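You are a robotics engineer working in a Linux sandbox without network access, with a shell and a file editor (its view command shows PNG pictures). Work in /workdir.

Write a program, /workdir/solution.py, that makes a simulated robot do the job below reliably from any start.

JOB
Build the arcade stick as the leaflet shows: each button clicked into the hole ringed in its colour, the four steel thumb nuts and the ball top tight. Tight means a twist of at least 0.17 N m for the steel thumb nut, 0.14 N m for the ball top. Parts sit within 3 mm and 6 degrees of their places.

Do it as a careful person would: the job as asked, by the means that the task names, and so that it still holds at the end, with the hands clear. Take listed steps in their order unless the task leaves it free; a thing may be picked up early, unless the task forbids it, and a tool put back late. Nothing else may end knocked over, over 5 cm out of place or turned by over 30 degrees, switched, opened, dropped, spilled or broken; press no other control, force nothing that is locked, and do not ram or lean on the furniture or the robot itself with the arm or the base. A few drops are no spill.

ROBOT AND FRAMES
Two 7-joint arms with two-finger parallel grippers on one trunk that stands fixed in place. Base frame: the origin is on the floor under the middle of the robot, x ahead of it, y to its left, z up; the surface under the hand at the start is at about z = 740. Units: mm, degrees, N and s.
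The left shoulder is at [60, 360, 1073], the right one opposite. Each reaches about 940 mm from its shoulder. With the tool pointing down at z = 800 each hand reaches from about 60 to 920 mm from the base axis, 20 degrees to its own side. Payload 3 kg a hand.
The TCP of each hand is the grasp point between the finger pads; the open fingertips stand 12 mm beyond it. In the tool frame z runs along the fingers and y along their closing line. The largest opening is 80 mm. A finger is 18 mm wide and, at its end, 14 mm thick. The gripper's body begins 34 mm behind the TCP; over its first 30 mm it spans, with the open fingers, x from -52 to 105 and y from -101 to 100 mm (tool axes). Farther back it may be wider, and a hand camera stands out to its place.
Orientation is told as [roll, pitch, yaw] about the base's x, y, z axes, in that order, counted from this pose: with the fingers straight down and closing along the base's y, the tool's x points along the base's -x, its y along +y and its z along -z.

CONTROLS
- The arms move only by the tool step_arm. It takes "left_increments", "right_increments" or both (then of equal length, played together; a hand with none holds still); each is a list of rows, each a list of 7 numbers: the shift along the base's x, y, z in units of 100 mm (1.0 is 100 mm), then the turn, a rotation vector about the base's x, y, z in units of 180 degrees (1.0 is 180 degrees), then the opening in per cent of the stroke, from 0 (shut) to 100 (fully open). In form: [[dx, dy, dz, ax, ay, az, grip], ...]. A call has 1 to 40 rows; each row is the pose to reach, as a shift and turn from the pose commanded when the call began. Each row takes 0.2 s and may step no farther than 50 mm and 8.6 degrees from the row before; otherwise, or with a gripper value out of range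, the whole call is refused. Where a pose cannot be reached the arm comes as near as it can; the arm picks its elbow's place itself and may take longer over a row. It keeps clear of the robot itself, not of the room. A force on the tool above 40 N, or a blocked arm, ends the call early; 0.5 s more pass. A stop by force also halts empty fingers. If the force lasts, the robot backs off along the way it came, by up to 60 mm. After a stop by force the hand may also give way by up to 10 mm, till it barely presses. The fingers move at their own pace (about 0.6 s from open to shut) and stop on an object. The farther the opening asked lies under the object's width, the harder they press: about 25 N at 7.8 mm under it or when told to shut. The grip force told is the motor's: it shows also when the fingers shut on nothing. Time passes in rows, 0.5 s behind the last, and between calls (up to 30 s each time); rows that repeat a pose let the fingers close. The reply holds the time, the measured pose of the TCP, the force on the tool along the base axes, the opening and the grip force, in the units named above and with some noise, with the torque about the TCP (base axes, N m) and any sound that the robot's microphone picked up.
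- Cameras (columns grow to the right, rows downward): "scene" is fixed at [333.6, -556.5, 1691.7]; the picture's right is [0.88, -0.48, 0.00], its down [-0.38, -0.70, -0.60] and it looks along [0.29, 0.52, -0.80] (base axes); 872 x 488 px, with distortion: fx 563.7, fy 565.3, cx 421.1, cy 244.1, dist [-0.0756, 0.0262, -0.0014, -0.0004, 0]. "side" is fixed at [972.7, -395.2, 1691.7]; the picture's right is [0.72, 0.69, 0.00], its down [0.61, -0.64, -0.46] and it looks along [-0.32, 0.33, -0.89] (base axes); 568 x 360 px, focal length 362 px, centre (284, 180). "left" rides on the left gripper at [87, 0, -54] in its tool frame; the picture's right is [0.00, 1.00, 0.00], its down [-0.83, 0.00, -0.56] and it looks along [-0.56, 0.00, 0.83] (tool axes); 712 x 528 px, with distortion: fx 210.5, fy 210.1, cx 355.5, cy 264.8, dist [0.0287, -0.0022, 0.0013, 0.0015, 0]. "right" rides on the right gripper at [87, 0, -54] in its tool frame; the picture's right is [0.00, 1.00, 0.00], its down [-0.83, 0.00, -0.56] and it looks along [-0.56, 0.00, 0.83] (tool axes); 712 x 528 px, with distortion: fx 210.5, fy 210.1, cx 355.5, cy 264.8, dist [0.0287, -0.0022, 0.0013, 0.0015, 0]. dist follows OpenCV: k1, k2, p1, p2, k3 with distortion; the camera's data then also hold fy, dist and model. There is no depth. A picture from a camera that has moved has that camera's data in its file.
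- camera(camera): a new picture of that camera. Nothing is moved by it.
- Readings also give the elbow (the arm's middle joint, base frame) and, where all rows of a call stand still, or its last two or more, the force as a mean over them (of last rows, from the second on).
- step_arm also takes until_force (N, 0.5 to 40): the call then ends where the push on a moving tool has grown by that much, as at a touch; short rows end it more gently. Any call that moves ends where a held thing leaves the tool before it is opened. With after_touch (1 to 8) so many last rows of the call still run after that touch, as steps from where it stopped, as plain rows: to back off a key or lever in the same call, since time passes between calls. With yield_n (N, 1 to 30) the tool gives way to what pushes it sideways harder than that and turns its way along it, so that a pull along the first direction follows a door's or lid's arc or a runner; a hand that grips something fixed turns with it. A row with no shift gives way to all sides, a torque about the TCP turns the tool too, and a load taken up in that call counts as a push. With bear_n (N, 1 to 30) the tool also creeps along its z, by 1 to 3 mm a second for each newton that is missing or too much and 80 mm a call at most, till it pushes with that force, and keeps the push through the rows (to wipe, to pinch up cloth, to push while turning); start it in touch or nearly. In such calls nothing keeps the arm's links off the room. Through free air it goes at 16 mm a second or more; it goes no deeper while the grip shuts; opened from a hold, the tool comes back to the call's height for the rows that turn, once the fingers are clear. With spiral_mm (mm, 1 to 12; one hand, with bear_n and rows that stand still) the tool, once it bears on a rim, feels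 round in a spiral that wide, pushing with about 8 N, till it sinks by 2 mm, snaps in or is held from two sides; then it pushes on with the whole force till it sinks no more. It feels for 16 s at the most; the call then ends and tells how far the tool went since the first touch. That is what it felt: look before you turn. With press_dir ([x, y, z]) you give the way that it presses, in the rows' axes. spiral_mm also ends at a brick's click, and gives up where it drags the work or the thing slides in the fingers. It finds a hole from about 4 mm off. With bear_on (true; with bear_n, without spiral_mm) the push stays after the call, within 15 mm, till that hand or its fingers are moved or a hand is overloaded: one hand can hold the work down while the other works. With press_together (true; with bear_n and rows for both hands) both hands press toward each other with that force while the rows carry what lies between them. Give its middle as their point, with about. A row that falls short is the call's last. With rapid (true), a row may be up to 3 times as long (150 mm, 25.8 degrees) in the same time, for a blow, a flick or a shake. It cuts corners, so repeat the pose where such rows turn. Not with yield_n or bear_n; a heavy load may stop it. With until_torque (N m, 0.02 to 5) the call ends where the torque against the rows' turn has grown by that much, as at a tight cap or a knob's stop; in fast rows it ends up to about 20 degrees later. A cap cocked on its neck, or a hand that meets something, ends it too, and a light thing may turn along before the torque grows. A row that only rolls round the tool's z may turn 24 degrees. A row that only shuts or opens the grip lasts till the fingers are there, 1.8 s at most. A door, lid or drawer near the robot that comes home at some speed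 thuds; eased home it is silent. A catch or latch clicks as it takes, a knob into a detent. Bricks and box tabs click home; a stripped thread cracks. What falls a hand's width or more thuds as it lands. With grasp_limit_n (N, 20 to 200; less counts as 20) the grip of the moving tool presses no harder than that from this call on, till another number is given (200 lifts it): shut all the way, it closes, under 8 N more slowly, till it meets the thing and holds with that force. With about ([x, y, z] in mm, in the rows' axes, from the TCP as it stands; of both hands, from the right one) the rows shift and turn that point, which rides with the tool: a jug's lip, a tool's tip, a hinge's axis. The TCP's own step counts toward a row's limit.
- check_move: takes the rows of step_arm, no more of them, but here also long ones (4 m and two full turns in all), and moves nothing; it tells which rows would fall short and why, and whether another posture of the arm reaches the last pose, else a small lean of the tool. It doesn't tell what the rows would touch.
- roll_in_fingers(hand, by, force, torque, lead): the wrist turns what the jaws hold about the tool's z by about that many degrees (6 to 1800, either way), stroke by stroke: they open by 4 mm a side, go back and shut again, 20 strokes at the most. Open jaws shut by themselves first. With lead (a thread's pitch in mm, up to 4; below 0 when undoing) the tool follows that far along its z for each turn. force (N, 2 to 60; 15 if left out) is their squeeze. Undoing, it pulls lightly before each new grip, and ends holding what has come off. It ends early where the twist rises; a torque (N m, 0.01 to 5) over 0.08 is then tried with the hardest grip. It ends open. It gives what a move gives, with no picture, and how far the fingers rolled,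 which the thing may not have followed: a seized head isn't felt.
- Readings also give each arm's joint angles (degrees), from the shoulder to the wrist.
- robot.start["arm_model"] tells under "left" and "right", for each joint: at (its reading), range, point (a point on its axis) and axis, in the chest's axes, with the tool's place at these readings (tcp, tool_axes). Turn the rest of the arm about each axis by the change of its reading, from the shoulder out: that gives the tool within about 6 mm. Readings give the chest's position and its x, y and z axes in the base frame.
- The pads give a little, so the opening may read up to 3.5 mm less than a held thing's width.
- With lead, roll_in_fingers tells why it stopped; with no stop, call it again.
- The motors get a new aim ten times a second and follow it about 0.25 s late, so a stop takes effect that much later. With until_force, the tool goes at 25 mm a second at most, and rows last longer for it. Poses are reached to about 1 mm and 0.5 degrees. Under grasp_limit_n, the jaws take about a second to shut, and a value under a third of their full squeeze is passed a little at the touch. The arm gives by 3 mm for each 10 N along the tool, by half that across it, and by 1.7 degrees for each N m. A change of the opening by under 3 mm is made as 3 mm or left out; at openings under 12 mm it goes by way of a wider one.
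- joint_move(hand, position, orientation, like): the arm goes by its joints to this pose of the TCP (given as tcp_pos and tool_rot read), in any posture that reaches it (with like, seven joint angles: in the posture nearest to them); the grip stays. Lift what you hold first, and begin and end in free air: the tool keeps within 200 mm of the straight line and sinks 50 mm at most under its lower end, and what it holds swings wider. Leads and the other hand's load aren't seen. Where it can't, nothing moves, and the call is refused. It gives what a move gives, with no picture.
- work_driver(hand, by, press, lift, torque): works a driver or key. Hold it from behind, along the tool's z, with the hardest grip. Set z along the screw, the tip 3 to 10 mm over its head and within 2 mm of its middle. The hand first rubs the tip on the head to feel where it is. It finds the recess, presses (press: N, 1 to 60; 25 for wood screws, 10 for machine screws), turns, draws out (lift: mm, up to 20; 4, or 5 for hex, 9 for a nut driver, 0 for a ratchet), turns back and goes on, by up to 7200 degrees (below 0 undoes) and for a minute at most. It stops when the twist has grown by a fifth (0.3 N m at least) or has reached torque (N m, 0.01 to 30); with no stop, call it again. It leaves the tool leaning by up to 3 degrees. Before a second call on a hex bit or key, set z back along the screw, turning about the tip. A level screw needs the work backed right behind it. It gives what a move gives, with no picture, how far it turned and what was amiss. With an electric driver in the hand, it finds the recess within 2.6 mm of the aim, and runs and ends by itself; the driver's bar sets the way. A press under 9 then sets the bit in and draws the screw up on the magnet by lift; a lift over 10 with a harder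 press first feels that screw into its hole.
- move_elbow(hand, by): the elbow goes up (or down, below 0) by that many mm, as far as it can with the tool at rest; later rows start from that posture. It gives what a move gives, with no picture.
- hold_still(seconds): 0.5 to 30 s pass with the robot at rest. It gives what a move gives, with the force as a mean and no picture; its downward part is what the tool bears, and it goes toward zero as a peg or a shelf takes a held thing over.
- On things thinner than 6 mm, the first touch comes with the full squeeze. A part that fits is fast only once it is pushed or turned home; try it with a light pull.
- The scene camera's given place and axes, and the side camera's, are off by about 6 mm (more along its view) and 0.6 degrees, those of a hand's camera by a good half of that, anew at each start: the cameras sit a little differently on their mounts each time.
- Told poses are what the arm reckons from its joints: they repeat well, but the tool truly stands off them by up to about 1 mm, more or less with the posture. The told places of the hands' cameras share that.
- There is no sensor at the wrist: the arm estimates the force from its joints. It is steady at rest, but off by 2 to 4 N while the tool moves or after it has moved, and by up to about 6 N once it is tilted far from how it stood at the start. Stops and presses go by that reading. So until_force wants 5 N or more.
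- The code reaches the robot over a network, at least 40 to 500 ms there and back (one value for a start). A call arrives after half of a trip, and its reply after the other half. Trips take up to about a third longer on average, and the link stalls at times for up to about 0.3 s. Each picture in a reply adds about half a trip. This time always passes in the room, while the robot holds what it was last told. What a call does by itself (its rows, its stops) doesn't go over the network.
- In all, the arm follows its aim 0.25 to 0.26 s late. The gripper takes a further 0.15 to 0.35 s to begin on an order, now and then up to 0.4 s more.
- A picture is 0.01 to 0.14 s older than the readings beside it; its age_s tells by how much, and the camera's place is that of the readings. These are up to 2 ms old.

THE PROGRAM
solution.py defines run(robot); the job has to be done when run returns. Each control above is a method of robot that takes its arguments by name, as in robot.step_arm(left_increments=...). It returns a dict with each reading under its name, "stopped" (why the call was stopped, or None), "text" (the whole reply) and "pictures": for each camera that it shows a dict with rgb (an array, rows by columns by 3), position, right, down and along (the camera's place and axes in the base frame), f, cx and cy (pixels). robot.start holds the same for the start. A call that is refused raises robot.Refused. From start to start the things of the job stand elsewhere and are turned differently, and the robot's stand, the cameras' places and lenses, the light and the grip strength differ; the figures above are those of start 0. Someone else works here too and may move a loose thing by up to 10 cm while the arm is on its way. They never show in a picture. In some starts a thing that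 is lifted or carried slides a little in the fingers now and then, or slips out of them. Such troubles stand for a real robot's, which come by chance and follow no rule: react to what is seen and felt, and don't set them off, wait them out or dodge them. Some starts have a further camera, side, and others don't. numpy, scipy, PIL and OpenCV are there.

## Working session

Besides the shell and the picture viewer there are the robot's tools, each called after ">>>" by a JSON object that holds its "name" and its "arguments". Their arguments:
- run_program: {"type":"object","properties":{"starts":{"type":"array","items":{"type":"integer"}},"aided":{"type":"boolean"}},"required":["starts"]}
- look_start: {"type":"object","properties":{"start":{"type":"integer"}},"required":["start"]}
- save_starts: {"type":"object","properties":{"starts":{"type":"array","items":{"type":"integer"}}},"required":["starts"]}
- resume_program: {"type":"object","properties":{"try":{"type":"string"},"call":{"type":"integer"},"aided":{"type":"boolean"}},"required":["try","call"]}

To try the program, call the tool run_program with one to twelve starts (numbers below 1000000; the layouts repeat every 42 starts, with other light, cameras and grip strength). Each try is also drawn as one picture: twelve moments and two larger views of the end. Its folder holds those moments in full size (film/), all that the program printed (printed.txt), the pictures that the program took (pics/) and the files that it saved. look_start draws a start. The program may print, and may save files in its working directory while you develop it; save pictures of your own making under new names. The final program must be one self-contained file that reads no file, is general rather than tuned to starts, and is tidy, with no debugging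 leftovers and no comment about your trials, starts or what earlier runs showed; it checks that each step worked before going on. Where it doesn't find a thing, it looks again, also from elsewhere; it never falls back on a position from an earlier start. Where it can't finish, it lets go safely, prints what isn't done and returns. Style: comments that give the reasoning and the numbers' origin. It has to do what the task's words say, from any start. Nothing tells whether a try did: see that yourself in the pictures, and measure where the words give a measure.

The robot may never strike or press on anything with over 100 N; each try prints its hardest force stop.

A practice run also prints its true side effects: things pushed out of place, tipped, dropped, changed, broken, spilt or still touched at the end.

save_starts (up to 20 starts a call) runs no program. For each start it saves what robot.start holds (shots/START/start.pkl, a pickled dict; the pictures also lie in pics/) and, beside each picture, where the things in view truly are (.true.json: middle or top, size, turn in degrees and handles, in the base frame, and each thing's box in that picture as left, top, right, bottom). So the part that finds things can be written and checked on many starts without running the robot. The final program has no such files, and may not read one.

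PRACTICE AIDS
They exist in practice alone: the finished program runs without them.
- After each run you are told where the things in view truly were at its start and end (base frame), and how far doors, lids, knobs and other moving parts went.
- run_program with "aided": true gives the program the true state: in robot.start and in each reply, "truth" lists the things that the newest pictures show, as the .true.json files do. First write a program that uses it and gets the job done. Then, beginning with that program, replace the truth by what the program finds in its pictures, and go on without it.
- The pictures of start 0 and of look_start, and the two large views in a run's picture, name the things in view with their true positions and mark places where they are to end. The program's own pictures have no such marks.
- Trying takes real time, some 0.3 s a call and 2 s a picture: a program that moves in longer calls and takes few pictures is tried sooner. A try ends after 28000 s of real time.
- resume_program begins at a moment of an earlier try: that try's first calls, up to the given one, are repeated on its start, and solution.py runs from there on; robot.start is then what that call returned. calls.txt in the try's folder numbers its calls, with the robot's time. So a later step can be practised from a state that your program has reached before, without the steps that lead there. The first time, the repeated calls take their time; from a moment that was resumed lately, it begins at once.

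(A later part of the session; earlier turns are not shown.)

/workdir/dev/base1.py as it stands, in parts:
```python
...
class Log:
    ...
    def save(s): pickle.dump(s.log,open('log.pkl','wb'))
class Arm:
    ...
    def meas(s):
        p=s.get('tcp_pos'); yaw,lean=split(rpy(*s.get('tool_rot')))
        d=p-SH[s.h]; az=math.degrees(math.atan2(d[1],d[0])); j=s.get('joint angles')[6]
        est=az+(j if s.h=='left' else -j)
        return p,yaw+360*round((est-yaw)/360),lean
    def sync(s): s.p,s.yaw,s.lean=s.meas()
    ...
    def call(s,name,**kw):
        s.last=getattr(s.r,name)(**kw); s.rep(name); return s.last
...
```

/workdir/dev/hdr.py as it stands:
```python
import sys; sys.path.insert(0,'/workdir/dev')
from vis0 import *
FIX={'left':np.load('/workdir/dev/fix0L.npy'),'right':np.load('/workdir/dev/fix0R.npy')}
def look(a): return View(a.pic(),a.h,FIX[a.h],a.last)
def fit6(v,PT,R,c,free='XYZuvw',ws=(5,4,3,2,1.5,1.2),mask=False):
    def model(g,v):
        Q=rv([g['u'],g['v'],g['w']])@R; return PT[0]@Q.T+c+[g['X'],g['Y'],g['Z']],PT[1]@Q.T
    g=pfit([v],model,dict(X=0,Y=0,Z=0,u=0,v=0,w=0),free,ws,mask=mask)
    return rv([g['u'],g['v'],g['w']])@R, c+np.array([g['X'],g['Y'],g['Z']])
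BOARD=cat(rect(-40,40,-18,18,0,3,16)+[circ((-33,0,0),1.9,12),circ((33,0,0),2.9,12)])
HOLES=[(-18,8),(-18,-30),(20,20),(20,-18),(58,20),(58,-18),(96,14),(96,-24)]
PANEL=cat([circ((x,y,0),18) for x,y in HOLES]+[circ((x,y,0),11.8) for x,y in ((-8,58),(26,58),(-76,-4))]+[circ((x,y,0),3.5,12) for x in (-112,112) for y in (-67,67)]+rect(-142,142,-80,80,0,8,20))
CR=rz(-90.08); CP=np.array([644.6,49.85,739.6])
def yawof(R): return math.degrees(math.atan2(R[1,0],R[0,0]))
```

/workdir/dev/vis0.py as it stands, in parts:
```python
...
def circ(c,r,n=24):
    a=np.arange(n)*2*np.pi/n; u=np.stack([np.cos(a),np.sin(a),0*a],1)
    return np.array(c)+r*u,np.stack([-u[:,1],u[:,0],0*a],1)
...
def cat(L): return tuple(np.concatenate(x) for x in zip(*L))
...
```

>>> {"name": "resume_program", "arguments": {"try": "runs/013_start0", "call": 97, "aided": true}}

```text
start 0: the program ran to its end; ended at 582 s after 178 calls; force stops 1, the hardest at 40 N; side effects: none; picture: runs/017_start0/film.png
truly, at the start (base frame, mm): lever unit middle [780.0, 168.0, 780.0], turned -93.0 degrees; encoder board middle [819.0, 66.0, 759.0], turned 74.0 degrees; shaft sleeve middle [745.0, -236.0, 757.0], turned 2.0 degrees; dust washer middle [798.0, -54.0, 757.0], turned -91.0 degrees; control panel middle [640.0, 321.0, 768.0], turned -5.0 degrees; steel thumb nut middle [597.0, -183.0, 746.0], turned 176.0 degrees; steel thumb nut middle [502.0, -60.0, 746.0], turned 147.0 degrees; steel thumb nut middle [431.0, -184.0, 746.0], turned 165.0 degrees; steel thumb nut middle [450.0, -83.0, 746.0], turned -133.0 degrees; red arcade button middle [701.0, -300.0, 755.0], turned 42.0 degrees; yellow arcade button middle [667.0, -227.0, 755.0], turned -96.0 degrees; blue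 arcade button middle [831.0, -246.0, 755.0], turned 111.0 degrees; white arcade button middle [825.0, -371.0, 755.0], turned 86.0 degrees; blue arcade button middle [521.0, -289.0, 755.0], turned 172.0 degrees; white arcade button middle [731.0, -187.0, 755.0], turned 168.0 degrees; red arcade button middle [657.0, -134.0, 755.0], turned -95.0 degrees
truly, at the end (base frame, mm): lever unit middle [641.0, 126.0, 786.0], turned -90.0 degrees; encoder board middle [640.0, 6.0, 760.0], turned -90.0 degrees; shaft sleeve middle [745.0, -236.0, 757.0], turned 2.0 degrees; dust washer middle [798.0, -54.0, 757.0], turned -91.0 degrees; control panel middle [645.0, 50.0, 788.0], turned -90.0 degrees; steel thumb nut middle [597.0, -183.0, 746.0], turned 176.0 degrees; steel thumb nut middle [578.0, -61.0, 796.0], turned 117.0 degrees; steel thumb nut middle [431.0, -184.0, 746.0], turned 165.0 degrees; steel thumb nut middle [450.0, -83.0, 746.0], turned -133.0 degrees; red arcade button middle [701.0, -300.0, 755.0], turned 42.0 degrees; yellow arcade button middle [667.0, -227.0, 755.0], turned -96.0 degrees; blue arcade button middle [831.0, -246.0, 755.0], turned 111.0 degrees; white arcade button middle [825.0, -371.0, 755.0], turned 86.0 degrees; blue arcade button middle [521.0, -289.0, 755.0], turned 172.0 degrees; white arcade button middle [731.0, -187.0, 755.0], turned 168.0 degrees; red arcade button middle [657.0, -134.0, 755.0], turned -95.0 degrees
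air ([-0.182, 0.106, -0.091], np.float64(0.008), np.float64(-0.09), np.float64(-0.092), array([ 0.58,  0.72, -0.8 ])) [([578.0, -62.0, 796.0], 119.0)] 19.57961869239807
slip ([-0.322, -0.143, -0.046], np.float64(0.017), np.float64(-0.05), np.float64(-0.043), array([-0.87, -1.13,  1.2 ])) [([578.0, -62.0, 796.0], 119.0)] 77.5724549293518
open ([-0.328, -0.135, -0.044], np.float64(0.008), np.float64(-0.047), np.float64(-0.041), array([-1.36,  0.13,  0.38])) [([578.0, -62.0, 796.0], 119.0)] 94.27396154403687
132 r go [577.7 -61.9 810. ] 0.0 -> [577.6 -62.3 815.3] 0.1 [ 0.3 -0.2] F [-0.9  0.4  0.6] M [-0.25  0.1   0.11] w 11.8 0.5 t 518.2 stopped in row 1 (right hand): the force on the tool passed its limit at 40 N (the readings are from after the stop); the commanded pose is now the measured one
133 r go [577.6 -62.3 815.3] 0.1 -> [577.8 -61.9 815.2] 0.0 [ 0.1 -0.3] F [-11.6  -5.9  29.9] M [-0.43  0.3   0.18] w 12.4 1.5 t 520.9
[([578.0, -62.0, 796.0], 119.0)]
135 r go [577.8 -61.9 815.2] -60.0 -> [583.9 -69.9 815.3] -59.6 [ 0.2  -0.35] F [  1.2 -19.3  31.3] M [-0.62  0.41  0.37] w 13.5 4.7 t 525.4
press ([-0.579, 0.368, 0.246], np.float64(0.042), np.float64(0.257), np.float64(0.236), array([  1.62, -17.13,  29.47])) [([578.0, -61.0, 796.0], 117.0)] 159.03497791290283
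177 r go [583.9 -69.9 830.3] -59.6 -> [578.2 -62.2 815.9] -59.7 [ 0.29 -0.29] F [-0.1 -0.1 -1. ] M [-0.03  0.07  0.01] w 11.8 0.1 t 581.4
[([578.0, -61.0, 796.0], 117.0)]
```

```bash
cd /workdir && cat > dev/e1.py <<'EOF'
def nut(robot):
    r=robot.camera(camera='right')
    return [t['yaw'] for t in r['truth'] if 'nut' in t['name'] and t['centre'][2]>780]
def run(robot):
    robot=Log(robot); t0=time.time()
    R=Arm(robot,'right'); R.v=False
    P=[577.7,-61.9,803]
    R.go(P,yaw=-20,step=3)
    for grip in (30,0):
        T=0.2; out=[]
        for i in range(14):
            R.go(P,yaw=-10,g=30); R.go(P,yaw=-20,ang=5); 
            if grip==0: R.go(g=0,hold=3)
            m=R.get('moment')[2]
            R.go(yaw=-30,ang=2,until_torque=T); s=bool(R.last['stopped']); out.append((round(T,3),s,float(m)))
            T+=(0.04 if i<4 else 0.02)*(1 if s else -1); T=max(T,0.02)
            if grip==0: R.go(g=30,hold=1)
        print(grip,out,nut(robot),time.time()-t0)
    R.v=True
    for T in (0.17,0.2):
        R.call('roll_in_fingers',hand='right',by=90,torque=T,lead=1.0,force=25); print(nut(robot),time.time()-t0)
    robot.save()
EOF
cat dev/hdr.py dev/e1.py > solution.py
```

```text
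(no output)
```

>>> {"name": "resume_program", "arguments": {"try": "runs/013_start0", "call": 97, "aided": true}}

```text
start 0: the program ran to its end; ended at 538 s after 119 calls; force stops 0; side effects: as panel is still touched; picture: runs/018_start0/film.png
truly, at the start (base frame, mm): lever unit middle [780.0, 168.0, 780.0], turned -93.0 degrees; encoder board middle [819.0, 66.0, 759.0], turned 74.0 degrees; shaft sleeve middle [745.0, -236.0, 757.0], turned 2.0 degrees; dust washer middle [798.0, -54.0, 757.0], turned -91.0 degrees; control panel middle [640.0, 321.0, 768.0], turned -5.0 degrees; steel thumb nut middle [597.0, -183.0, 746.0], turned 176.0 degrees; steel thumb nut middle [502.0, -60.0, 746.0], turned 147.0 degrees; steel thumb nut middle [431.0, -184.0, 746.0], turned 165.0 degrees; steel thumb nut middle [450.0, -83.0, 746.0], turned -133.0 degrees; red arcade button middle [701.0, -300.0, 755.0], turned 42.0 degrees; yellow arcade button middle [667.0, -227.0, 755.0], turned -96.0 degrees; blue arcade button middle [831.0, -246.0, 755.0], turned 111.0 degrees; white arcade button middle [825.0, -371.0, 755.0], turned 86.0 degrees; blue arcade button middle [521.0, -289.0, 755.0], turned 172.0 degrees; white arcade button middle [731.0, -187.0, 755.0], turned 168.0 degrees; red arcade button middle [657.0, -134.0, 755.0], turned -95.0 degrees
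truly, at the end (base frame, mm): lever unit middle [640.0, 125.0, 786.0], turned -90.0 degrees; encoder board middle [640.0, 5.0, 760.0], turned -90.0 degrees; shaft sleeve middle [745.0, -236.0, 757.0], turned 2.0 degrees; dust washer middle [798.0, -54.0, 757.0], turned -91.0 degrees; control panel middle [645.0, 49.0, 788.0], turned -90.0 degrees; steel thumb nut middle [597.0, -183.0, 746.0], turned 176.0 degrees; steel thumb nut middle [578.0, -63.0, 796.0], turned 114.0 degrees; steel thumb nut middle [431.0, -184.0, 746.0], turned 165.0 degrees; steel thumb nut middle [450.0, -83.0, 746.0], turned -133.0 degrees; red arcade button middle [701.0, -300.0, 755.0], turned 42.0 degrees; yellow arcade button middle [667.0, -227.0, 755.0], turned -96.0 degrees; blue arcade button middle [831.0, -246.0, 755.0], turned 111.0 degrees; white arcade button middle [825.0, -371.0, 755.0], turned 86.0 degrees; blue arcade button middle [521.0, -289.0, 755.0], turned 172.0 degrees; white arcade button middle [731.0, -187.0, 755.0], turned 168.0 degrees; red arcade button middle [657.0, -134.0, 755.0], turned -95.0 degrees
30 [(0.2, False, 0.14), (0.16, False, 0.03), (0.12, False, 0.07), (0.08, True, 0.02), (0.12, False, 0.0), (0.1, False, 0.13), (0.08, False, 0.03), (0.06, True, -0.12), (0.08, True, 0.0), (0.1, True, -0.1), (0.12, True, 0.02), (0.14, False, 0.15), (0.12, True, -0.11), (0.14, True, -0.14)] [119.0] 20.494120597839355
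0 [(0.2, True, 0.05), (0.24, False, 0.12), (0.2, True, 0.04), (0.24, True, -0.05), (0.28, False, 0.03), (0.26, False, 0.11), (0.24, True, -0.02), (0.26, True, 0.17), (0.28, False, 0.18), (0.26, True, -0.17), (0.28, True, -0.03), (0.3, False, 0.1), (0.28, True, -0.09), (0.3, True, -0.11)] [115.0] 92.96329092979431
116 r roll_in_fingers -> [577.9 -62.8 802.5] -21.9 [0. 0.] F [-1.   0.5 -1.1] M [-0.16 -0.11  0.08] w 34.4 0.1 t 524.7 fingers rolled: 1.0 strokes: 2 stopped: the twist at the wrist rose to the torque asked for
[115.0] 101.65114235877991
118 r roll_in_fingers -> [577.5 -62.7 802.4] -23.0 [0. 0.] F [-2.3  1.4 -0.5] M [-0.23 -0.18  0.08] w 34.4 0.1 t 537.0 fingers rolled: 2.0 strokes: 2 stopped: the twist at the wrist rose to the torque asked for
[114.0] 110.60672974586487
```

```bash
cd /workdir && cat > solution.py <<'EOF'
import time
def run(robot):
    t=time.time()
    r=robot.step_arm(left_increments=[[0,0,0,0,0,0,0]]*6,right_increments=[[0,0,0,0,0,0,0]]*6)
    F=[]
    for i in range(3):
        r=robot.hold_still(seconds=20); F.append((r['left_finger_force'],r['right_finger_force']))
    open('/workdir/dev/grip.txt','a').write(f"{t%10000:.0f} {time.time()%10000:.0f} {F}\n")
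EOF
rm -f dev/grip.txt
```

```text
(no output)
```

>>> {"name": "run_program", "arguments": {"starts": [1,2,3,4,5,6]}}

```text
start 1: the program ran to its end; ended at 65 s after 4 calls; force stops 0; side effects: none; picture: runs/019_start1/film.png
truly, at the start (base frame, mm): lever unit middle [738.0, 211.0, 780.0], turned 7.0 degrees; encoder board middle [741.0, 94.0, 758.0], turned -10.0 degrees; shaft sleeve middle [661.0, -65.0, 757.0], turned -50.0 degrees; dust washer middle [763.0, -23.0, 757.0], turned -85.0 degrees; control panel middle [571.0, 371.0, 768.0], turned -6.0 degrees; steel thumb nut middle [382.0, -180.0, 746.0], turned -18.0 degrees; steel thumb nut middle [523.0, -238.0, 746.0], turned 149.0 degrees; steel thumb nut middle [624.0, -197.0, 746.0], turned -112.0 degrees; steel thumb nut middle [703.0, -224.0, 746.0], turned 82.0 degrees; red arcade button middle [756.0, -177.0, 755.0], turned -3.0 degrees; yellow arcade button middle [538.0, -87.0, 755.0], turned 76.0 degrees; blue arcade button middle [378.0, 52.0, 755.0], turned 12.0 degrees; white arcade button middle [900.0, -200.0, 755.0], turned 161.0 degrees; blue arcade button middle [435.0, -60.0, 755.0], turned -102.0 degrees; white arcade button middle [663.0, -142.0, 755.0], turned -46.0 degrees; red arcade button middle [732.0, -100.0, 755.0], turned -121.0 degrees
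truly, at the end (base frame, mm): lever unit middle [738.0, 211.0, 780.0], turned 7.0 degrees; encoder board middle [741.0, 94.0, 758.0], turned -10.0 degrees; shaft sleeve middle [661.0, -65.0, 757.0], turned -50.0 degrees; dust washer middle [763.0, -23.0, 757.0], turned -85.0 degrees; control panel middle [571.0, 371.0, 768.0], turned -6.0 degrees; steel thumb nut middle [382.0, -180.0, 746.0], turned -18.0 degrees; steel thumb nut middle [523.0, -238.0, 746.0], turned 149.0 degrees; steel thumb nut middle [624.0, -197.0, 746.0], turned -112.0 degrees; steel thumb nut middle [703.0, -224.0, 746.0], turned 82.0 degrees; red arcade button middle [756.0, -177.0, 755.0], turned -3.0 degrees; yellow arcade button middle [538.0, -87.0, 755.0], turned 76.0 degrees; blue arcade button middle [378.0, 52.0, 755.0], turned 12.0 degrees; white arcade button middle [900.0, -200.0, 755.0], turned 161.0 degrees; blue arcade button middle [435.0, -60.0, 755.0], turned -102.0 degrees; white arcade button middle [663.0, -142.0, 755.0], turned -46.0 degrees; red arcade button middle [732.0, -100.0, 755.0], turned -121.0 degrees

start 2: the program ran to its end; ended at 66 s after 4 calls; force stops 0; side effects: none; picture: runs/019_start2/film.png
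truly, at the start (base frame, mm): lever unit middle [764.0, 248.0, 780.0], turned -69.0 degrees; encoder board middle [737.0, 100.0, 761.0], turned -94.0 degrees; shaft sleeve middle [764.0, -177.0, 757.0], turned 147.0 degrees; dust washer middle [729.0, -10.0, 757.0], turned -94.0 degrees; control panel middle [610.0, 404.0, 768.0], turned -2.0 degrees; steel thumb nut middle [348.0, -172.0, 746.0], turned -85.0 degrees; steel thumb nut middle [632.0, -110.0, 746.0], turned 4.0 degrees; steel thumb nut middle [649.0, -343.0, 746.0], turned -6.0 degrees; steel thumb nut middle [439.0, -314.0, 746.0], turned 177.0 degrees; red arcade button middle [401.0, -143.0, 755.0], turned -108.0 degrees; yellow arcade button middle [557.0, -124.0, 755.0], turned 64.0 degrees; blue arcade button middle [437.0, -223.0, 755.0], turned -78.0 degrees; white arcade button middle [776.0, -233.0, 755.0], turned 3.0 degrees; blue arcade button middle [390.0, 133.0, 755.0], turned -144.0 degrees; white arcade button middle [473.0, 10.0, 755.0], turned 163.0 degrees; red arcade button middle [684.0, -122.0, 755.0], turned -121.0 degrees
truly, at the end (base frame, mm): lever unit middle [764.0, 248.0, 780.0], turned -69.0 degrees; encoder board middle [737.0, 100.0, 761.0], turned -94.0 degrees; shaft sleeve middle [764.0, -177.0, 757.0], turned 147.0 degrees; dust washer middle [729.0, -10.0, 757.0], turned -94.0 degrees; control panel middle [610.0, 404.0, 768.0], turned -2.0 degrees; steel thumb nut middle [348.0, -172.0, 746.0], turned -85.0 degrees; steel thumb nut middle [632.0, -110.0, 746.0], turned 4.0 degrees; steel thumb nut middle [649.0, -343.0, 746.0], turned -6.0 degrees; steel thumb nut middle [439.0, -314.0, 746.0], turned 177.0 degrees; red arcade button middle [401.0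, -143.0, 755.0], turned -108.0 degrees; yellow arcade button middle [557.0, -124.0, 755.0], turned 64.0 degrees; blue arcade button middle [437.0, -223.0, 755.0], turned -78.0 degrees; white arcade button middle [776.0, -233.0, 755.0], turned 3.0 degrees; blue arcade button middle [390.0, 133.0, 755.0], turned -144.0 degrees; white arcade button middle [473.0, 10.0, 755.0], turned 163.0 degrees; red arcade button middle [684.0, -122.0, 755.0], turned -121.0 degrees

start 3: the program ran to its end; ended at 64 s after 4 calls; force stops 0; side effects: none; picture: runs/019_start3/film.png
truly, at the start (base frame, mm): lever unit middle [755.0, 169.0, 780.0], turned 89.0 degrees; encoder board middle [757.0, 30.0, 759.0], turned 179.0 degrees; shaft sleeve middle [661.0, -117.0, 757.0], turned 158.0 degrees; dust washer middle [754.0, -52.0, 757.0], turned -88.0 degrees; control panel middle [619.0, 364.0, 768.0], turned 15.0 degrees; steel thumb nut middle [690.0, -159.0, 746.0], turned -69.0 degrees; steel thumb nut middle [859.0, -255.0, 746.0], turned 175.0 degrees; steel thumb nut middle [623.0, -272.0, 746.0], turned 111.0 degrees; steel thumb nut middle [363.0, -221.0, 746.0], turned -22.0 degrees; red arcade button middle [571.0, -224.0, 755.0], turned 87.0 degrees; yellow arcade button middle [732.0, -219.0, 755.0], turned 4.0 degrees; blue arcade button middle [547.0, -164.0, 755.0], turned 174.0 degrees; white arcade button middle [667.0, -219.0, 755.0], turned 41.0 degrees; blue arcade button middle [451.0, -105.0, 755.0], turned 7.0 degrees; white arcade button middle [804.0, -264.0, 755.0], turned 90.0 degrees; red arcade button middle [408.0, 7.0, 755.0], turned -46.0 degrees
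truly, at the end (base frame, mm): lever unit middle [755.0, 169.0, 780.0], turned 89.0 degrees; encoder board middle [757.0, 30.0, 759.0], turned 179.0 degrees; shaft sleeve middle [661.0, -117.0, 757.0], turned 158.0 degrees; dust washer middle [754.0, -52.0, 757.0], turned -88.0 degrees; control panel middle [619.0, 364.0, 768.0], turned 15.0 degrees; steel thumb nut middle [690.0, -159.0, 746.0], turned -69.0 degrees; steel thumb nut middle [859.0, -255.0, 746.0], turned 175.0 degrees; steel thumb nut middle [623.0, -272.0, 746.0], turned 111.0 degrees; steel thumb nut middle [363.0, -221.0, 746.0], turned -22.0 degrees; red arcade button middle [571.0, -224.0, 755.0], turned 87.0 degrees; yellow arcade button middle [732.0, -219.0, 755.0], turned 4.0 degrees; blue arcade button middle [547.0, -164.0, 755.0], turned 174.0 degrees; white arcade button middle [667.0, -219.0, 755.0], turned 41.0 degrees; blue arcade button middle [451.0, -105.0, 755.0], turned 7.0 degrees; white arcade button middle [804.0, -264.0, 755.0], turned 90.0 degrees; red arcade button middle [408.0, 7.0, 755.0], turned -46.0 degrees

start 4: the program ran to its end; ended at 64 s after 4 calls; force stops 0; side effects: none; picture: runs/019_start4/film.png
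truly, at the start (base frame, mm): lever unit middle [743.0, 206.0, 780.0], turned 146.0 degrees; encoder board middle [747.0, -74.0, 756.0], turned -159.0 degrees; shaft sleeve middle [513.0, -171.0, 757.0], turned 85.0 degrees; dust washer middle [745.0, -50.0, 760.0], turned -98.0 degrees; control panel middle [643.0, 378.0, 768.0], turned -8.0 degrees; steel thumb nut middle [434.0, -147.0, 746.0], turned 116.0 degrees; steel thumb nut middle [361.0, -121.0, 746.0], turned 143.0 degrees; steel thumb nut middle [625.0, -319.0, 746.0], turned 21.0 degrees; steel thumb nut middle [577.0, -302.0, 746.0], turned -159.0 degrees; red arcade button middle [673.0, -159.0, 755.0], turned 107.0 degrees; yellow arcade button middle [406.0, 27.0, 755.0], turned -38.0 degrees; blue arcade button middle [603.0, -148.0, 755.0], turned -77.0 degrees; white arcade button middle [788.0, -242.0, 755.0], turned 159.0 degrees; blue arcade button middle [474.0, -267.0, 755.0], turned -100.0 degrees; white arcade button middle [639.0, -64.0, 755.0], turned -89.0 degrees; red arcade button middle [774.0, -174.0, 755.0], turned -27.0 degrees
truly, at the end (base frame, mm): lever unit middle [743.0, 206.0, 780.0], turned 146.0 degrees; encoder board middle [747.0, -74.0, 756.0], turned -159.0 degrees; shaft sleeve middle [513.0, -171.0, 757.0], turned 85.0 degrees; dust washer middle [745.0, -50.0, 760.0], turned -98.0 degrees; control panel middle [643.0, 378.0, 768.0], turned -8.0 degrees; steel thumb nut middle [434.0, -147.0, 746.0], turned 116.0 degrees; steel thumb nut middle [361.0, -121.0, 746.0], turned 143.0 degrees; steel thumb nut middle [625.0, -319.0, 746.0], turned 21.0 degrees; steel thumb nut middle [577.0, -302.0, 746.0], turned -159.0 degrees; red arcade button middle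 [673.0, -159.0, 755.0], turned 107.0 degrees; yellow arcade button middle [406.0, 27.0, 755.0], turned -38.0 degrees; blue arcade button middle [603.0, -148.0, 755.0], turned -77.0 degrees; white arcade button middle [788.0, -242.0, 755.0], turned 159.0 degrees; blue arcade button middle [474.0, -267.0, 755.0], turned -100.0 degrees; white arcade button middle [639.0, -64.0, 755.0], turned -89.0 degrees; red arcade button middle [774.0, -174.0, 755.0], turned -27.0 degrees

start 5: the program ran to its end; ended at 65 s after 4 calls; force stops 0; side effects: none; picture: runs/019_start5/film.png
truly, at the start (base frame, mm): lever unit middle [748.0, 185.0, 780.0], turned -96.0 degrees; encoder board middle [796.0, 19.0, 761.0], turned -92.0 degrees; shaft sleeve middle [828.0, -156.0, 757.0], turned 8.0 degrees; dust washer middle [793.0, -92.0, 757.0], turned -92.0 degrees; control panel middle [683.0, 315.0, 768.0], turned 1.0 degrees; steel thumb nut middle [633.0, -365.0, 746.0], turned -121.0 degrees; steel thumb nut middle [438.0, -285.0, 746.0], turned -48.0 degrees; steel thumb nut middle [632.0, -190.0, 746.0], turned 92.0 degrees; steel thumb nut middle [632.0, -300.0, 746.0], turned -158.0 degrees; red arcade button middle [819.0, -434.0, 755.0], turned -109.0 degrees; yellow arcade button middle [422.0, -116.0, 755.0], turned -108.0 degrees; blue arcade button middle [608.0, -251.0, 755.0], turned 87.0 degrees; white arcade button middle [719.0, -293.0, 755.0], turned -152.0 degrees; blue arcade button middle [730.0, -206.0, 755.0], turned 61.0 degrees; white arcade button middle [506.0, -47.0, 755.0], turned -39.0 degrees; red arcade button middle [936.0, -346.0, 755.0], turned -20.0 degrees
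truly, at the end (base frame, mm): lever unit middle [748.0, 185.0, 780.0], turned -96.0 degrees; encoder board middle [796.0, 19.0, 761.0], turned -92.0 degrees; shaft sleeve middle [828.0, -156.0, 757.0], turned 8.0 degrees; dust washer middle [793.0, -92.0, 757.0], turned -92.0 degrees; control panel middle [683.0, 315.0, 768.0], turned 1.0 degrees; steel thumb nut middle [633.0, -365.0, 746.0], turned -121.0 degrees; steel thumb nut middle [438.0, -285.0, 746.0], turned -48.0 degrees; steel thumb nut middle [632.0, -190.0, 746.0], turned 92.0 degrees; steel thumb nut middle [632.0, -300.0, 746.0], turned -158.0 degrees; red arcade button middle [819.0, -434.0, 755.0], turned -109.0 degrees; yellow arcade button middle [422.0, -116.0, 755.0], turned -108.0 degrees; blue arcade button middle [608.0, -251.0, 755.0], turned 87.0 degrees; white arcade button middle [719.0, -293.0, 755.0], turned -152.0 degrees; blue arcade button middle [730.0, -206.0, 755.0], turned 61.0 degrees; white arcade button middle [506.0, -47.0, 755.0], turned -39.0 degrees; red arcade button middle [936.0, -346.0, 755.0], turned -20.0 degrees

start 6: the program ran to its end; ended at 65 s after 4 calls; force stops 0; side effects: none; picture: runs/019_start6/film.png
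truly, at the start (base frame, mm): lever unit middle [740.0, 126.0, 780.0], turned 37.0 degrees; encoder board middle [747.0, 10.0, 761.0], turned -90.0 degrees; shaft sleeve middle [449.0, 52.0, 757.0], turned -31.0 degrees; dust washer middle [747.0, -101.0, 757.0], turned -90.0 degrees; control panel middle [628.0, 299.0, 768.0], turned 4.0 degrees; steel thumb nut middle [687.0, -336.0, 746.0], turned 8.0 degrees; steel thumb nut middle [595.0, -251.0, 746.0], turned -174.0 degrees; steel thumb nut middle [670.0, -397.0, 746.0], turned -1.0 degrees; steel thumb nut middle [775.0, -160.0, 746.0], turned 22.0 degrees; red arcade button middle [618.0, -182.0, 755.0], turned 34.0 degrees; yellow arcade button middle [707.0, -184.0, 755.0], turned 171.0 degrees; blue arcade button middle [550.0, -430.0, 755.0], turned -152.0 degrees; white arcade button middle [725.0, -257.0, 755.0], turned -94.0 degrees; blue arcade button middle [378.0, -165.0, 755.0], turned 91.0 degrees; white arcade button middle [541.0, -195.0, 755.0], turned 106.0 degrees; red arcade button middle [427.0, -98.0, 755.0], turned 79.0 degrees
truly, at the end (base frame, mm): lever unit middle [740.0, 126.0, 780.0], turned 37.0 degrees; encoder board middle [747.0, 10.0, 761.0], turned -90.0 degrees; shaft sleeve middle [449.0, 52.0, 757.0], turned -31.0 degrees; dust washer middle [747.0, -101.0, 757.0], turned -90.0 degrees; control panel middle [628.0, 299.0, 768.0], turned 4.0 degrees; steel thumb nut middle [687.0, -336.0, 746.0], turned 8.0 degrees; steel thumb nut middle [595.0, -251.0, 746.0], turned -174.0 degrees; steel thumb nut middle [670.0, -397.0, 746.0], turned -1.0 degrees; steel thumb nut middle [775.0, -160.0, 746.0], turned 22.0 degrees; red arcade button middle [618.0, -182.0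, 755.0], turned 34.0 degrees; yellow arcade button middle [707.0, -184.0, 755.0], turned 171.0 degrees; blue arcade button middle [550.0, -430.0, 755.0], turned -152.0 degrees; white arcade button middle [725.0, -257.0, 755.0], turned -94.0 degrees; blue arcade button middle [378.0, -165.0, 755.0], turned 91.0 degrees; white arcade button middle [541.0, -195.0, 755.0], turned 106.0 degrees; red arcade button middle [427.0, -98.0, 755.0], turned 79.0 degrees
```

```bash
cd /workdir; cat dev/grip.txt
```

```text
1788 1801 [(19.1, 19.3), (18.7, 18.8), (18.8, 18.9)]
1788 1801 [(17.1, 17.0), (17.3, 17.2), (16.5, 17.0)]
1788 1801 [(33.9, 34.3), (33.6, 34.3), (34.3, 35.1)]
1788 1802 [(17.7, 18.1), (18.3, 17.9), (18.1, 18.1)]
1805 1818 [(23.5, 26.3), (23.8, 25.3), (23.5, 25.7)]
1805 1818 [(17.2, 17.2), (17.2, 17.3), (17.1, 17.6)]
```

```bash
cd /workdir && cat > dev/e1.py <<'EOF'
def nut(robot):
    r=robot.camera(camera='right')
    return [(t['yaw'],t['centre'][:2]) for t in r['truth'] if 'nut' in t['name'] and t['centre'][2]>780]
def run(robot):
    robot=Log(robot); t0=time.time()
    R=Arm(robot,'right'); R.v=False
    P=[577.7,-61.9,803.2]
    R.go(P,yaw=-60,step=3); R.go(g=0,hold=3)
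    for i in range(3):
        R.go(yaw=R.yaw+20); print('undo',R.yaw,nut(robot))
    R.go(g=30,hold=1); R.go(yaw=120); R.go(g=0,hold=6,grasp_limit_n=20); print(R.get('finger_force'),nut(robot))
    for i in range(9):
        R.go(yaw=R.yaw-10,ang=5); print('20N',R.yaw,nut(robot))
    R.go(g=0,hold=3,grasp_limit_n=200); print(R.get('finger_force'))
    for d in (20,20,100):
        R.go(yaw=R.yaw-d); print('25N',R.yaw,nut(robot))
    R.go(g=30,hold=1); R.go([577.7,-61.9,817],yaw=60); R.go(g=15,hold=3); R.v=True
    R.by([0,0,-4],step=1,until_force=5)
    for F in (20,30,35):
        for k in range(4):
            f=R.get('contact_force')[2]
            if f>F-2: break
            R.p[2]-=(F-f)/3.3
            R.last=robot.step_arm(right_increments=[[0,0,-(F-f)/330*j/3,0,0,0,15/.8] for j in (1,2,3,3)]); 
        R.rep('press')
        R.last=robot.step_arm(right_increments=[[0,0,0,0,0,-j*4/180,15/.8] for j in range(1,9)]); R.rep('turn'); print(F,nut(robot))
    print(time.time()-t0)
    R.sync(); R.by([0,0,15])
    robot.save()
EOF
cat dev/hdr.py dev/e1.py > solution.py
```

```text
(no output)
```

>>> {"name": "resume_program", "arguments": {"try": "runs/013_start0", "call": 97, "aided": true}}

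```text
start 0: the program ran to its end; ended at 408 s after 54 calls; force stops 0; side effects: as nut is still touched; picture: runs/020_start0/film.png
truly, at the start (base frame, mm): lever unit middle [780.0, 168.0, 780.0], turned -93.0 degrees; encoder board middle [819.0, 66.0, 759.0], turned 74.0 degrees; shaft sleeve middle [745.0, -236.0, 757.0], turned 2.0 degrees; dust washer middle [798.0, -54.0, 757.0], turned -91.0 degrees; control panel middle [640.0, 321.0, 768.0], turned -5.0 degrees; steel thumb nut middle [597.0, -183.0, 746.0], turned 176.0 degrees; steel thumb nut middle [502.0, -60.0, 746.0], turned 147.0 degrees; steel thumb nut middle [431.0, -184.0, 746.0], turned 165.0 degrees; steel thumb nut middle [450.0, -83.0, 746.0], turned -133.0 degrees; red arcade button middle [701.0, -300.0, 755.0], turned 42.0 degrees; yellow arcade button middle [667.0, -227.0, 755.0], turned -96.0 degrees; blue arcade button middle [831.0, -246.0, 755.0], turned 111.0 degrees; white arcade button middle [825.0, -371.0, 755.0], turned 86.0 degrees; blue arcade button middle [521.0, -289.0, 755.0], turned 172.0 degrees; white arcade button middle [731.0, -187.0, 755.0], turned 168.0 degrees; red arcade button middle [657.0, -134.0, 755.0], turned -95.0 degrees
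truly, at the end (base frame, mm): lever unit middle [641.0, 126.0, 786.0], turned -90.0 degrees; encoder board middle [640.0, 5.0, 760.0], turned -90.0 degrees; shaft sleeve middle [745.0, -236.0, 757.0], turned 2.0 degrees; dust washer middle [798.0, -54.0, 757.0], turned -91.0 degrees; control panel middle [645.0, 50.0, 788.0], turned -90.0 degrees; steel thumb nut middle [597.0, -183.0, 746.0], turned 176.0 degrees; steel thumb nut middle [578.0, -62.0, 796.0], turned 121.0 degrees; steel thumb nut middle [431.0, -184.0, 746.0], turned 165.0 degrees; steel thumb nut middle [450.0, -83.0, 746.0], turned -133.0 degrees; red arcade button middle [701.0, -300.0, 755.0], turned 42.0 degrees; yellow arcade button middle [667.0, -227.0, 755.0], turned -96.0 degrees; blue arcade button middle [831.0, -246.0, 755.0], turned 111.0 degrees; white arcade button middle [825.0, -371.0, 755.0], turned 86.0 degrees; blue arcade button middle [521.0, -289.0, 755.0], turned 172.0 degrees; white arcade button middle [731.0, -187.0, 755.0], turned 168.0 degrees; red arcade button middle [657.0, -134.0, 755.0], turned -95.0 degrees
undo -40 [(124.0, [578.0, -62.0])]
undo -20 [(144.0, [578.0, -62.0])]
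undo 0 [(164.0, [578.0, -62.0])]
20.2 [(165.0, [578.0, -62.0])]
20N 110 [(155.0, [578.0, -62.0])]
20N 100 [(145.0, [578.0, -62.0])]
20N 90 [(135.0, [578.0, -62.0])]
20N 80 [(126.0, [578.0, -62.0])]
20N 70 [(123.0, [578.0, -62.0])]
20N 60 [(123.0, [578.0, -62.0])]
20N 50 [(123.0, [578.0, -62.0])]
20N 40 [(123.0, [578.0, -62.0])]
20N 30 [(122.0, [578.0, -62.0])]
20.5
25N 10 [(122.0, [578.0, -62.0])]
25N -10 [(122.0, [578.0, -62.0])]
25N -110 [(121.0, [578.0, -62.0])]
41 r go [577.7 -61.9 813. ] 60.0 -> [578.1 -62.6 815.3] 59.9 [ 0.45 -0.03] F [0.6 0.9 0.2] M [-0.11 -0.08 -0.05] w 14.5 0.1 t 388.2 stopped in row 4 (right hand): the force on the tool changed by as much as was asked; the commanded pose now lies on the row's line, as far along as the tool got
44 r press -> [578.4 -62.4 815.2] 59.9 [ 0.53 -0.08] F [-6.6 -3.6 19.4] M [-0.16  0.11 -0.03] w 14.5 0.4 t 393.2
45 r turn -> [580.8 -62.8 815.3] 28.2 [ 0.37 -0.26] F [-0.6 -3.8 16.4] M [-0.17 -0.02  0.08] w 14.5 0.0 t 395.6
20 [(121.0, [578.0, -62.0])]
48 r press -> [580.8 -62.7 815.3] 28.3 [ 0.45 -0.21] F [-5.  -7.4 28.8] M [-0.18  0.12  0.12] w 14.4 0.0 t 399.5
49 r turn -> [582.5 -62.5 815.2] -4.0 [ 0.54 -0.84] F [ 0.5 -4.4 27.3] M [-0.47 -0.07  0.07] w 14.7 0.1 t 402.0
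30 [(121.0, [578.0, -62.0])]
51 r press -> [582.5 -62.5 815.1] -4.1 [ 0.44 -0.83] F [-2.4 -5.4 33.2] M [-0.52  0.02  0.  ] w 14.8 0.7 t 404.2
52 r turn -> [585.6 -66.3 815.3] -35.6 [ 0.26 -0.67] F [ 5.4 -9.2 34.8] M [-0.64  0.38  0.35] w 15.8 3.0 t 406.7
35 [(121.0, [578.0, -62.0])]
67.08202385902405
54 r go [585.6 -66.3 830.3] -35.6 -> [578.9 -62.1 815.3] -35.9 [ 0.21 -0.4 ] F [ 1.  -1.1  3.7] M [-0.24  0.    0.11] w 14.7 0.1 t 408.3
```

```bash
cd /workdir && cat > dev/e1.py <<'EOF'
def nut(robot):
    r=robot.camera(camera='right')
    return [t['yaw'] for t in r['truth'] if 'nut' in t['name'] and t['centre'][2]>780][0]
def run(robot):
    robot=Log(robot); t0=time.time()
    R=Arm(robot,'right'); R.v=False
    P=[577.7,-61.9,803.2]
    def reset():
        R.go(g=28,hold=1); R.go(P,yaw=60); R.go(g=0,hold=3); R.go(yaw=130); a=nut(robot); R.go(yaw=110-(a-122)); 
        print('reset',a,nut(robot),R.last['time_s'])
    def rows(L):
        R.last=robot.step_arm(right_increments=[[x/100,y/100,z/100,0,0,-a/180,g/.8] for x,y,z,a,g in L]); R.sync(); return nut(robot)
    R.go(P,yaw=-60,step=3)
    reset(); print('slow',[rows([(0,0,0,k*0.7,0) for k in range(1,41)]) for i in range(2)],R.last['time_s'])
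    reset(); print('fast',[rows([(0,0,0,k*4,0) for k in range(1,21)]) for i in range(2)],R.last['time_s'])
    reset(); print('regrip',[rows([(0,0,0,k*2,25 if k%6<2 else 0) for k in range(1,41)]) for i in range(2)],R.last['time_s'])
    reset(); print('jerks',[rows([(0,0,0,(k//3)*5,0) for k in range(1,41)]) for i in range(2)],R.last['time_s'])
    reset(); R.call('roll_in_fingers',hand='right',by=60,torque=0.4,force=60); print('roll',nut(robot),R.last['text'][-120:],R.last['time_s'])
    print(time.time()-t0)
    robot.save()
EOF
cat dev/hdr.py dev/e1.py > solution.py
```

```text
(no output)
```

>>> {"name": "resume_program", "arguments": {"try": "runs/013_start0", "call": 97, "aided": true}}

```text
start 0: the program ran to its end; ended at 481 s after 54 calls; force stops 0; side effects: none; picture: runs/021_start0/film.png
truly, at the start (base frame, mm): lever unit middle [780.0, 168.0, 780.0], turned -93.0 degrees; encoder board middle [819.0, 66.0, 759.0], turned 74.0 degrees; shaft sleeve middle [745.0, -236.0, 757.0], turned 2.0 degrees; dust washer middle [798.0, -54.0, 757.0], turned -91.0 degrees; control panel middle [640.0, 321.0, 768.0], turned -5.0 degrees; steel thumb nut middle [597.0, -183.0, 746.0], turned 176.0 degrees; steel thumb nut middle [502.0, -60.0, 746.0], turned 147.0 degrees; steel thumb nut middle [431.0, -184.0, 746.0], turned 165.0 degrees; steel thumb nut middle [450.0, -83.0, 746.0], turned -133.0 degrees; red arcade button middle [701.0, -300.0, 755.0], turned 42.0 degrees; yellow arcade button middle [667.0, -227.0, 755.0], turned -96.0 degrees; blue arcade button middle [831.0, -246.0, 755.0], turned 111.0 degrees; white arcade button middle [825.0, -371.0, 755.0], turned 86.0 degrees; blue arcade button middle [521.0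, -289.0, 755.0], turned 172.0 degrees; white arcade button middle [731.0, -187.0, 755.0], turned 168.0 degrees; red arcade button middle [657.0, -134.0, 755.0], turned -95.0 degrees
truly, at the end (base frame, mm): lever unit middle [641.0, 125.0, 786.0], turned -90.0 degrees; encoder board middle [640.0, 5.0, 760.0], turned -90.0 degrees; shaft sleeve middle [745.0, -236.0, 757.0], turned 2.0 degrees; dust washer middle [798.0, -54.0, 757.0], turned -91.0 degrees; control panel middle [645.0, 49.0, 788.0], turned -90.0 degrees; steel thumb nut middle [597.0, -183.0, 746.0], turned 176.0 degrees; steel thumb nut middle [578.0, -62.0, 796.0], turned 120.0 degrees; steel thumb nut middle [431.0, -184.0, 746.0], turned 165.0 degrees; steel thumb nut middle [450.0, -83.0, 746.0], turned -133.0 degrees; red arcade button middle [701.0, -300.0, 755.0], turned 42.0 degrees; yellow arcade button middle [667.0, -227.0, 755.0], turned -96.0 degrees; blue arcade button middle [831.0, -246.0, 755.0], turned 111.0 degrees; white arcade button middle [825.0, -371.0, 755.0], turned 86.0 degrees; blue arcade button middle [521.0, -289.0, 755.0], turned 172.0 degrees; white arcade button middle [731.0, -187.0, 755.0], turned 168.0 degrees; red arcade button middle [657.0, -134.0, 755.0], turned -95.0 degrees
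reset 174.0 119.0 348.4
slow [118.0, 117.0] 367.1
reset 173.0 120.0 379.8
fast [119.0, 118.0] 390.7
reset 174.0 120.0 405.7
regrip [119.0, 118.0] 424.4
reset 174.0 120.0 439.6
jerks [119.0, 118.0] 458.4
reset 174.0 121.0 472.4
roll 120.0 on: [-0.0, -0.1, 1073.0]
chest axes: [[1.0, 0.0, 0.0], [0.0, 1.0, 0.0], [0.0, 0.0, 1.0]]
fingers rolled: 60.0
strokes: 1 479.9
123.39542531967163
```

```bash
cd /workdir && cat > dev/e1.py <<'EOF'
def tr(robot,name,z=780):
    r=robot.camera(camera='right')
    return [(t['yaw'],t['tilt'],t['centre']) for t in r['truth'] if name in t['name'] and t['centre'][2]>z]
def cfit(v,c,rs,free='XY'):
    return fit6(v,cat([circ((0,0,z),r,24) for r,z in rs]),np.eye(3),np.array(c,float),free,ws=(4,3,2,1.5))[1]
def run(robot):
    robot=Log(robot); t0=time.time()
    R=Arm(robot,'right'); Q,c=CR,CP+[0,-0.8,50]
    R.by([0,0,60],g=36); R.go([597,-183,860],0); R.go([597,-183,785]); v=look(R); n=cfit(v,[597,-183,752.7],[(10.9,0),(2.8,0)])
    R.go([n[0],n[1],758],step=14); R.by([0,0,-8],step=2,until_force=5); R.by([0,0,0.7],g=0,hold=4); z=R.meas()[0][2]; R.by([0,0,90])
    s=c+Q@[112,67,8.5]
    R.go(s+[0,0,45],200); R.go(s+[0,0,25]); v=look(R);  m=R.meas(); n=cfit(v,m[0]+[0,0,752.7-z],[(10.9,0),(2.8,0)]); print('inhand',n-m[0]); Q,c=fit6(v,PANEL,Q,c,'XYw',mask=True); print(c,yawof(Q))
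    s=c+Q@[112,67,8.5]; d=(n-m[0])*[1,1,0]
    R.go(s-d+[0,0,15],step=8); R.by([0,0,-9],step=2,until_force=5); R.pic()
    R.v=False
    for i in range(10):
        rows=[[0,0,0,0,0,0,0]]*(3 if i else 1)+[[0,0,-0.008*k/13,0,0,-23*k/180,0] for k in range(1,14)]
        rows+=[rows[-1]]+[rows[-1][:6]+[28/.8]]*3+[[0,0,-0.008*(i<7),0,0,-23*k/180,28/.8] for k in range(12,-1,-1)]
        R.last=robot.step_arm(right_increments=rows); print(i,R.meas()[:2],R.last['time_s'],round(time.time()-t0),R.last['stopped'],[t for t in tr(robot,'nut') if t[2][0]>650])
    R.v=True; R.sync(); R.grip=28; R.by([0,0,60]); robot.save()
    R.go([657,-134,860],0,g=31); R.go([657,-134,810]); v=look(R); b=cfit(v,[657,-134,740],[(16.5,24)])
    R.go([b[0],b[1],781],step=15); R.by([0,0,-8],step=2,until_force=5); R.pic(); R.by([0,0,0.5],g=0,hold=4); z=R.meas()[0][2]; R.pic(); R.by([0,0,80])
    h=c+Q@[58,-18,0]; R.go(h+[0,0,70],-45); R.go(h+[0,0,45]); v=look(R); m=R.meas(); n=cfit(v,m[0]+[0,0,740-z],[(16.5,24)]); print('inhand',n-m[0]); Q,c=fit6(v,PANEL,Q,c,'XYw',mask=True); print(c,yawof(Q))
    h=c+Q@[58,-18,0]; d=(n-m[0])*[1,1,0]; R.go(h-d+[0,0,39]); R.by([0,0,-28],step=3,until_force=8); R.pic()
    for k in range(5):
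        R.by([0,0,-2],step=1); 
    R.pic(); print(tr(robot,'button'))
    R.by([0,0,3],g=28,hold=2); R.by([0,0,40]); R.pic()
    robot.save()
EOF
cat dev/hdr.py dev/e1.py > solution.py
```

```text
(no output)
```

>>> {"name": "resume_program", "arguments": {"try": "runs/013_start0", "call": 97, "aided": true}}

```text
start 0: the program ran to its end; ended at 482 s after 62 calls; force stops 0; side effects: none; picture: runs/022_start0/film.png
truly, at the start (base frame, mm): lever unit middle [780.0, 168.0, 780.0], turned -93.0 degrees; encoder board middle [819.0, 66.0, 759.0], turned 74.0 degrees; shaft sleeve middle [745.0, -236.0, 757.0], turned 2.0 degrees; dust washer middle [798.0, -54.0, 757.0], turned -91.0 degrees; control panel middle [640.0, 321.0, 768.0], turned -5.0 degrees; steel thumb nut middle [597.0, -183.0, 746.0], turned 176.0 degrees; steel thumb nut middle [502.0, -60.0, 746.0], turned 147.0 degrees; steel thumb nut middle [431.0, -184.0, 746.0], turned 165.0 degrees; steel thumb nut middle [450.0, -83.0, 746.0], turned -133.0 degrees; red arcade button middle [701.0, -300.0, 755.0], turned 42.0 degrees; yellow arcade button middle [667.0, -227.0, 755.0], turned -96.0 degrees; blue arcade button middle [831.0, -246.0, 755.0], turned 111.0 degrees; white arcade button middle [825.0, -371.0, 755.0], turned 86.0 degrees; blue arcade button middle [521.0, -289.0, 755.0], turned 172.0 degrees; white arcade button middle [731.0, -187.0, 755.0], turned 168.0 degrees; red arcade button middle [657.0, -134.0, 755.0], turned -95.0 degrees
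truly, at the end (base frame, mm): lever unit middle [641.0, 125.0, 786.0], turned -90.0 degrees; encoder board middle [641.0, 5.0, 760.0], turned -90.0 degrees; shaft sleeve middle [745.0, -236.0, 757.0], turned 2.0 degrees; dust washer middle [798.0, -54.0, 757.0], turned -91.0 degrees; control panel middle [645.0, 49.0, 788.0], turned -90.0 degrees; steel thumb nut middle [712.0, -63.0, 796.0], turned -15.0 degrees; steel thumb nut middle [578.0, -63.0, 796.0], turned 119.0 degrees; steel thumb nut middle [431.0, -184.0, 746.0], turned 165.0 degrees; steel thumb nut middle [450.0, -83.0, 746.0], turned -133.0 degrees; red arcade button middle [701.0, -300.0, 755.0], turned 42.0 degrees; yellow arcade button middle [667.0, -227.0, 755.0], turned -96.0 degrees; blue arcade button middle [831.0, -246.0, 755.0], turned 111.0 degrees; white arcade button middle [825.0, -371.0, 755.0], turned 86.0 degrees; blue arcade button middle [521.0, -289.0, 755.0], turned 172.0 degrees; white arcade button middle [731.0, -187.0, 755.0], turned 168.0 degrees; red arcade button middle [628.0, -9.0, 785.0], turned -141.0 degrees
go [ 655.55 -133.88  773.  ] 0.0 -> [ 655.3 -133.6  777. ] -0.8 [-0.01 -0.5 ] F [-1.   0.5 -0.2] M [-0.01 -0.12  0.11] w 31.0 0.2 t 458.1 stopped in row 4 (right hand): the force on the tool changed by as much as was asked; the commanded pose now lies on the row's line, as far along as the tool got
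43 pic
44 r go [ 655.3 -133.6  777.5] -0.8 -> [ 655.3 -133.5  777.2] -0.8 [-0.01 -0.5 ] F [-0.8  0.4 -0.2] M [-0.04  0.02  0.06] w 23.2 24.8 t 461.0
45 pic
46 r go [ 655.3 -133.6  857.5] -0.8 -> [ 655.1 -133.5  856.9] -0.8 [-0.11 -0.4 ] F [-1.   0.7 -0.4] M [-0.16 -0.09 -0.01] w 23.2 24.6 t 462.7
47 r go [626.6   -8.33 859.6 ] -45.0 -> [626.8  -7.1 860.9] -44.6 [ 0.   -0.28] F [-0.5  0.8 -0.1] M [-0.31 -0.11  0.06] w 23.2 24.9 t 465.5
48 r go [626.6   -8.33 834.6 ] -45.0 -> [626.5  -8.2 834.4] -45.1 [-0.14 -0.14] F [0.5 1.5 0.1] M [-0.31  0.01 -0.08] w 23.2 24.9 t 467.4
49 pic
{'X': 1.68, 'Y': -2.77} 0.165 13
inhand [  1.68  -2.77 -37.2 ]
{'X': 0.11, 'Y': -1.14, 'w': -0.27} 0.213 250
[644.76  48.5  789.6 ] -90.32374280762994
50 r go [624.76  -6.62 828.6 ] -45.0 -> [624.6  -6.1 828.1] -45.1 [-0.14 -0.14] F [ 0.2  0.6 -0.1] M [-0.44  0.01  0.09] w 23.2 24.9 t 469.0
51 r go [624.76  -6.62 800.6 ] -45.0 -> [625.3  -6.3 826.7] -45.1 [-0.14 -0.14] F [-0.2  0.6  0.3] M [-0.42 -0.01  0.05] w 23.2 25.5 t 470.6 stopped in row 3 (right hand): the force on the tool changed by as much as was asked; the commanded pose now lies on the row's line, as far along as the tool got
52 pic
53 r go [625.3  -6.3 824.7] -45.1 -> [625.6  -7.  824.9] -45.1 [-0.21 -0.21] F [ 0.  -0.8  0.4] M [-0.35 -0.14  0.03] w 23.2 25.2 t 472.4
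54 r go [625.3  -6.3 822.7] -45.1 -> [625.5  -7.  824.5] -45.1 [-0.14 -0.28] F [ 1.4 -1.8  2.3] M [-0.26 -0.21  0.02] w 23.2 25.0 t 473.7
55 r go [625.3  -6.3 820.7] -45.1 -> [625.2  -6.7 821.5] -45.1 [-0.21 -0.21] F [ 1.5 -0.9 -1.4] M [-0.15 -0.16 -0.04] w 23.2 24.9 t 474.9
56 r go [625.3  -6.3 818.7] -45.1 -> [625.3  -7.  819.1] -45.1 [-0.14 -0.28] F [ 3.  -1.6 -0.6] M [-0.2  -0.17  0.17] w 23.2 25.1 t 476.2
57 r go [625.3  -6.3 816.7] -45.1 -> [625.   -7.1 817.4] -45.1 [-0.21 -0.21] F [ 2.5 -1.9 -0.1] M [-0.26 -0.05  0.11] w 23.2 25.4 t 477.5
58 pic
[(-140.0, 3, [627.0, -9.0, 795.0])]
60 r go [625.3  -6.3 819.7] -45.1 -> [624.   -6.6 819.1] -45.1 [-0.21 -0.21] F [-0.2  0.9 -0.8] M [-0.36 -0.19 -0.04] w 28.2 0.0 t 480.0
61 r go [625.3  -6.3 859.7] -45.1 -> [624.5  -7.  858.6] -45.1 [-0.21 -0.21] F [-0.5  0.7 -0.9] M [-0.17 -0.12  0.03] w 28.2 0.1 t 481.1
62 pic
```

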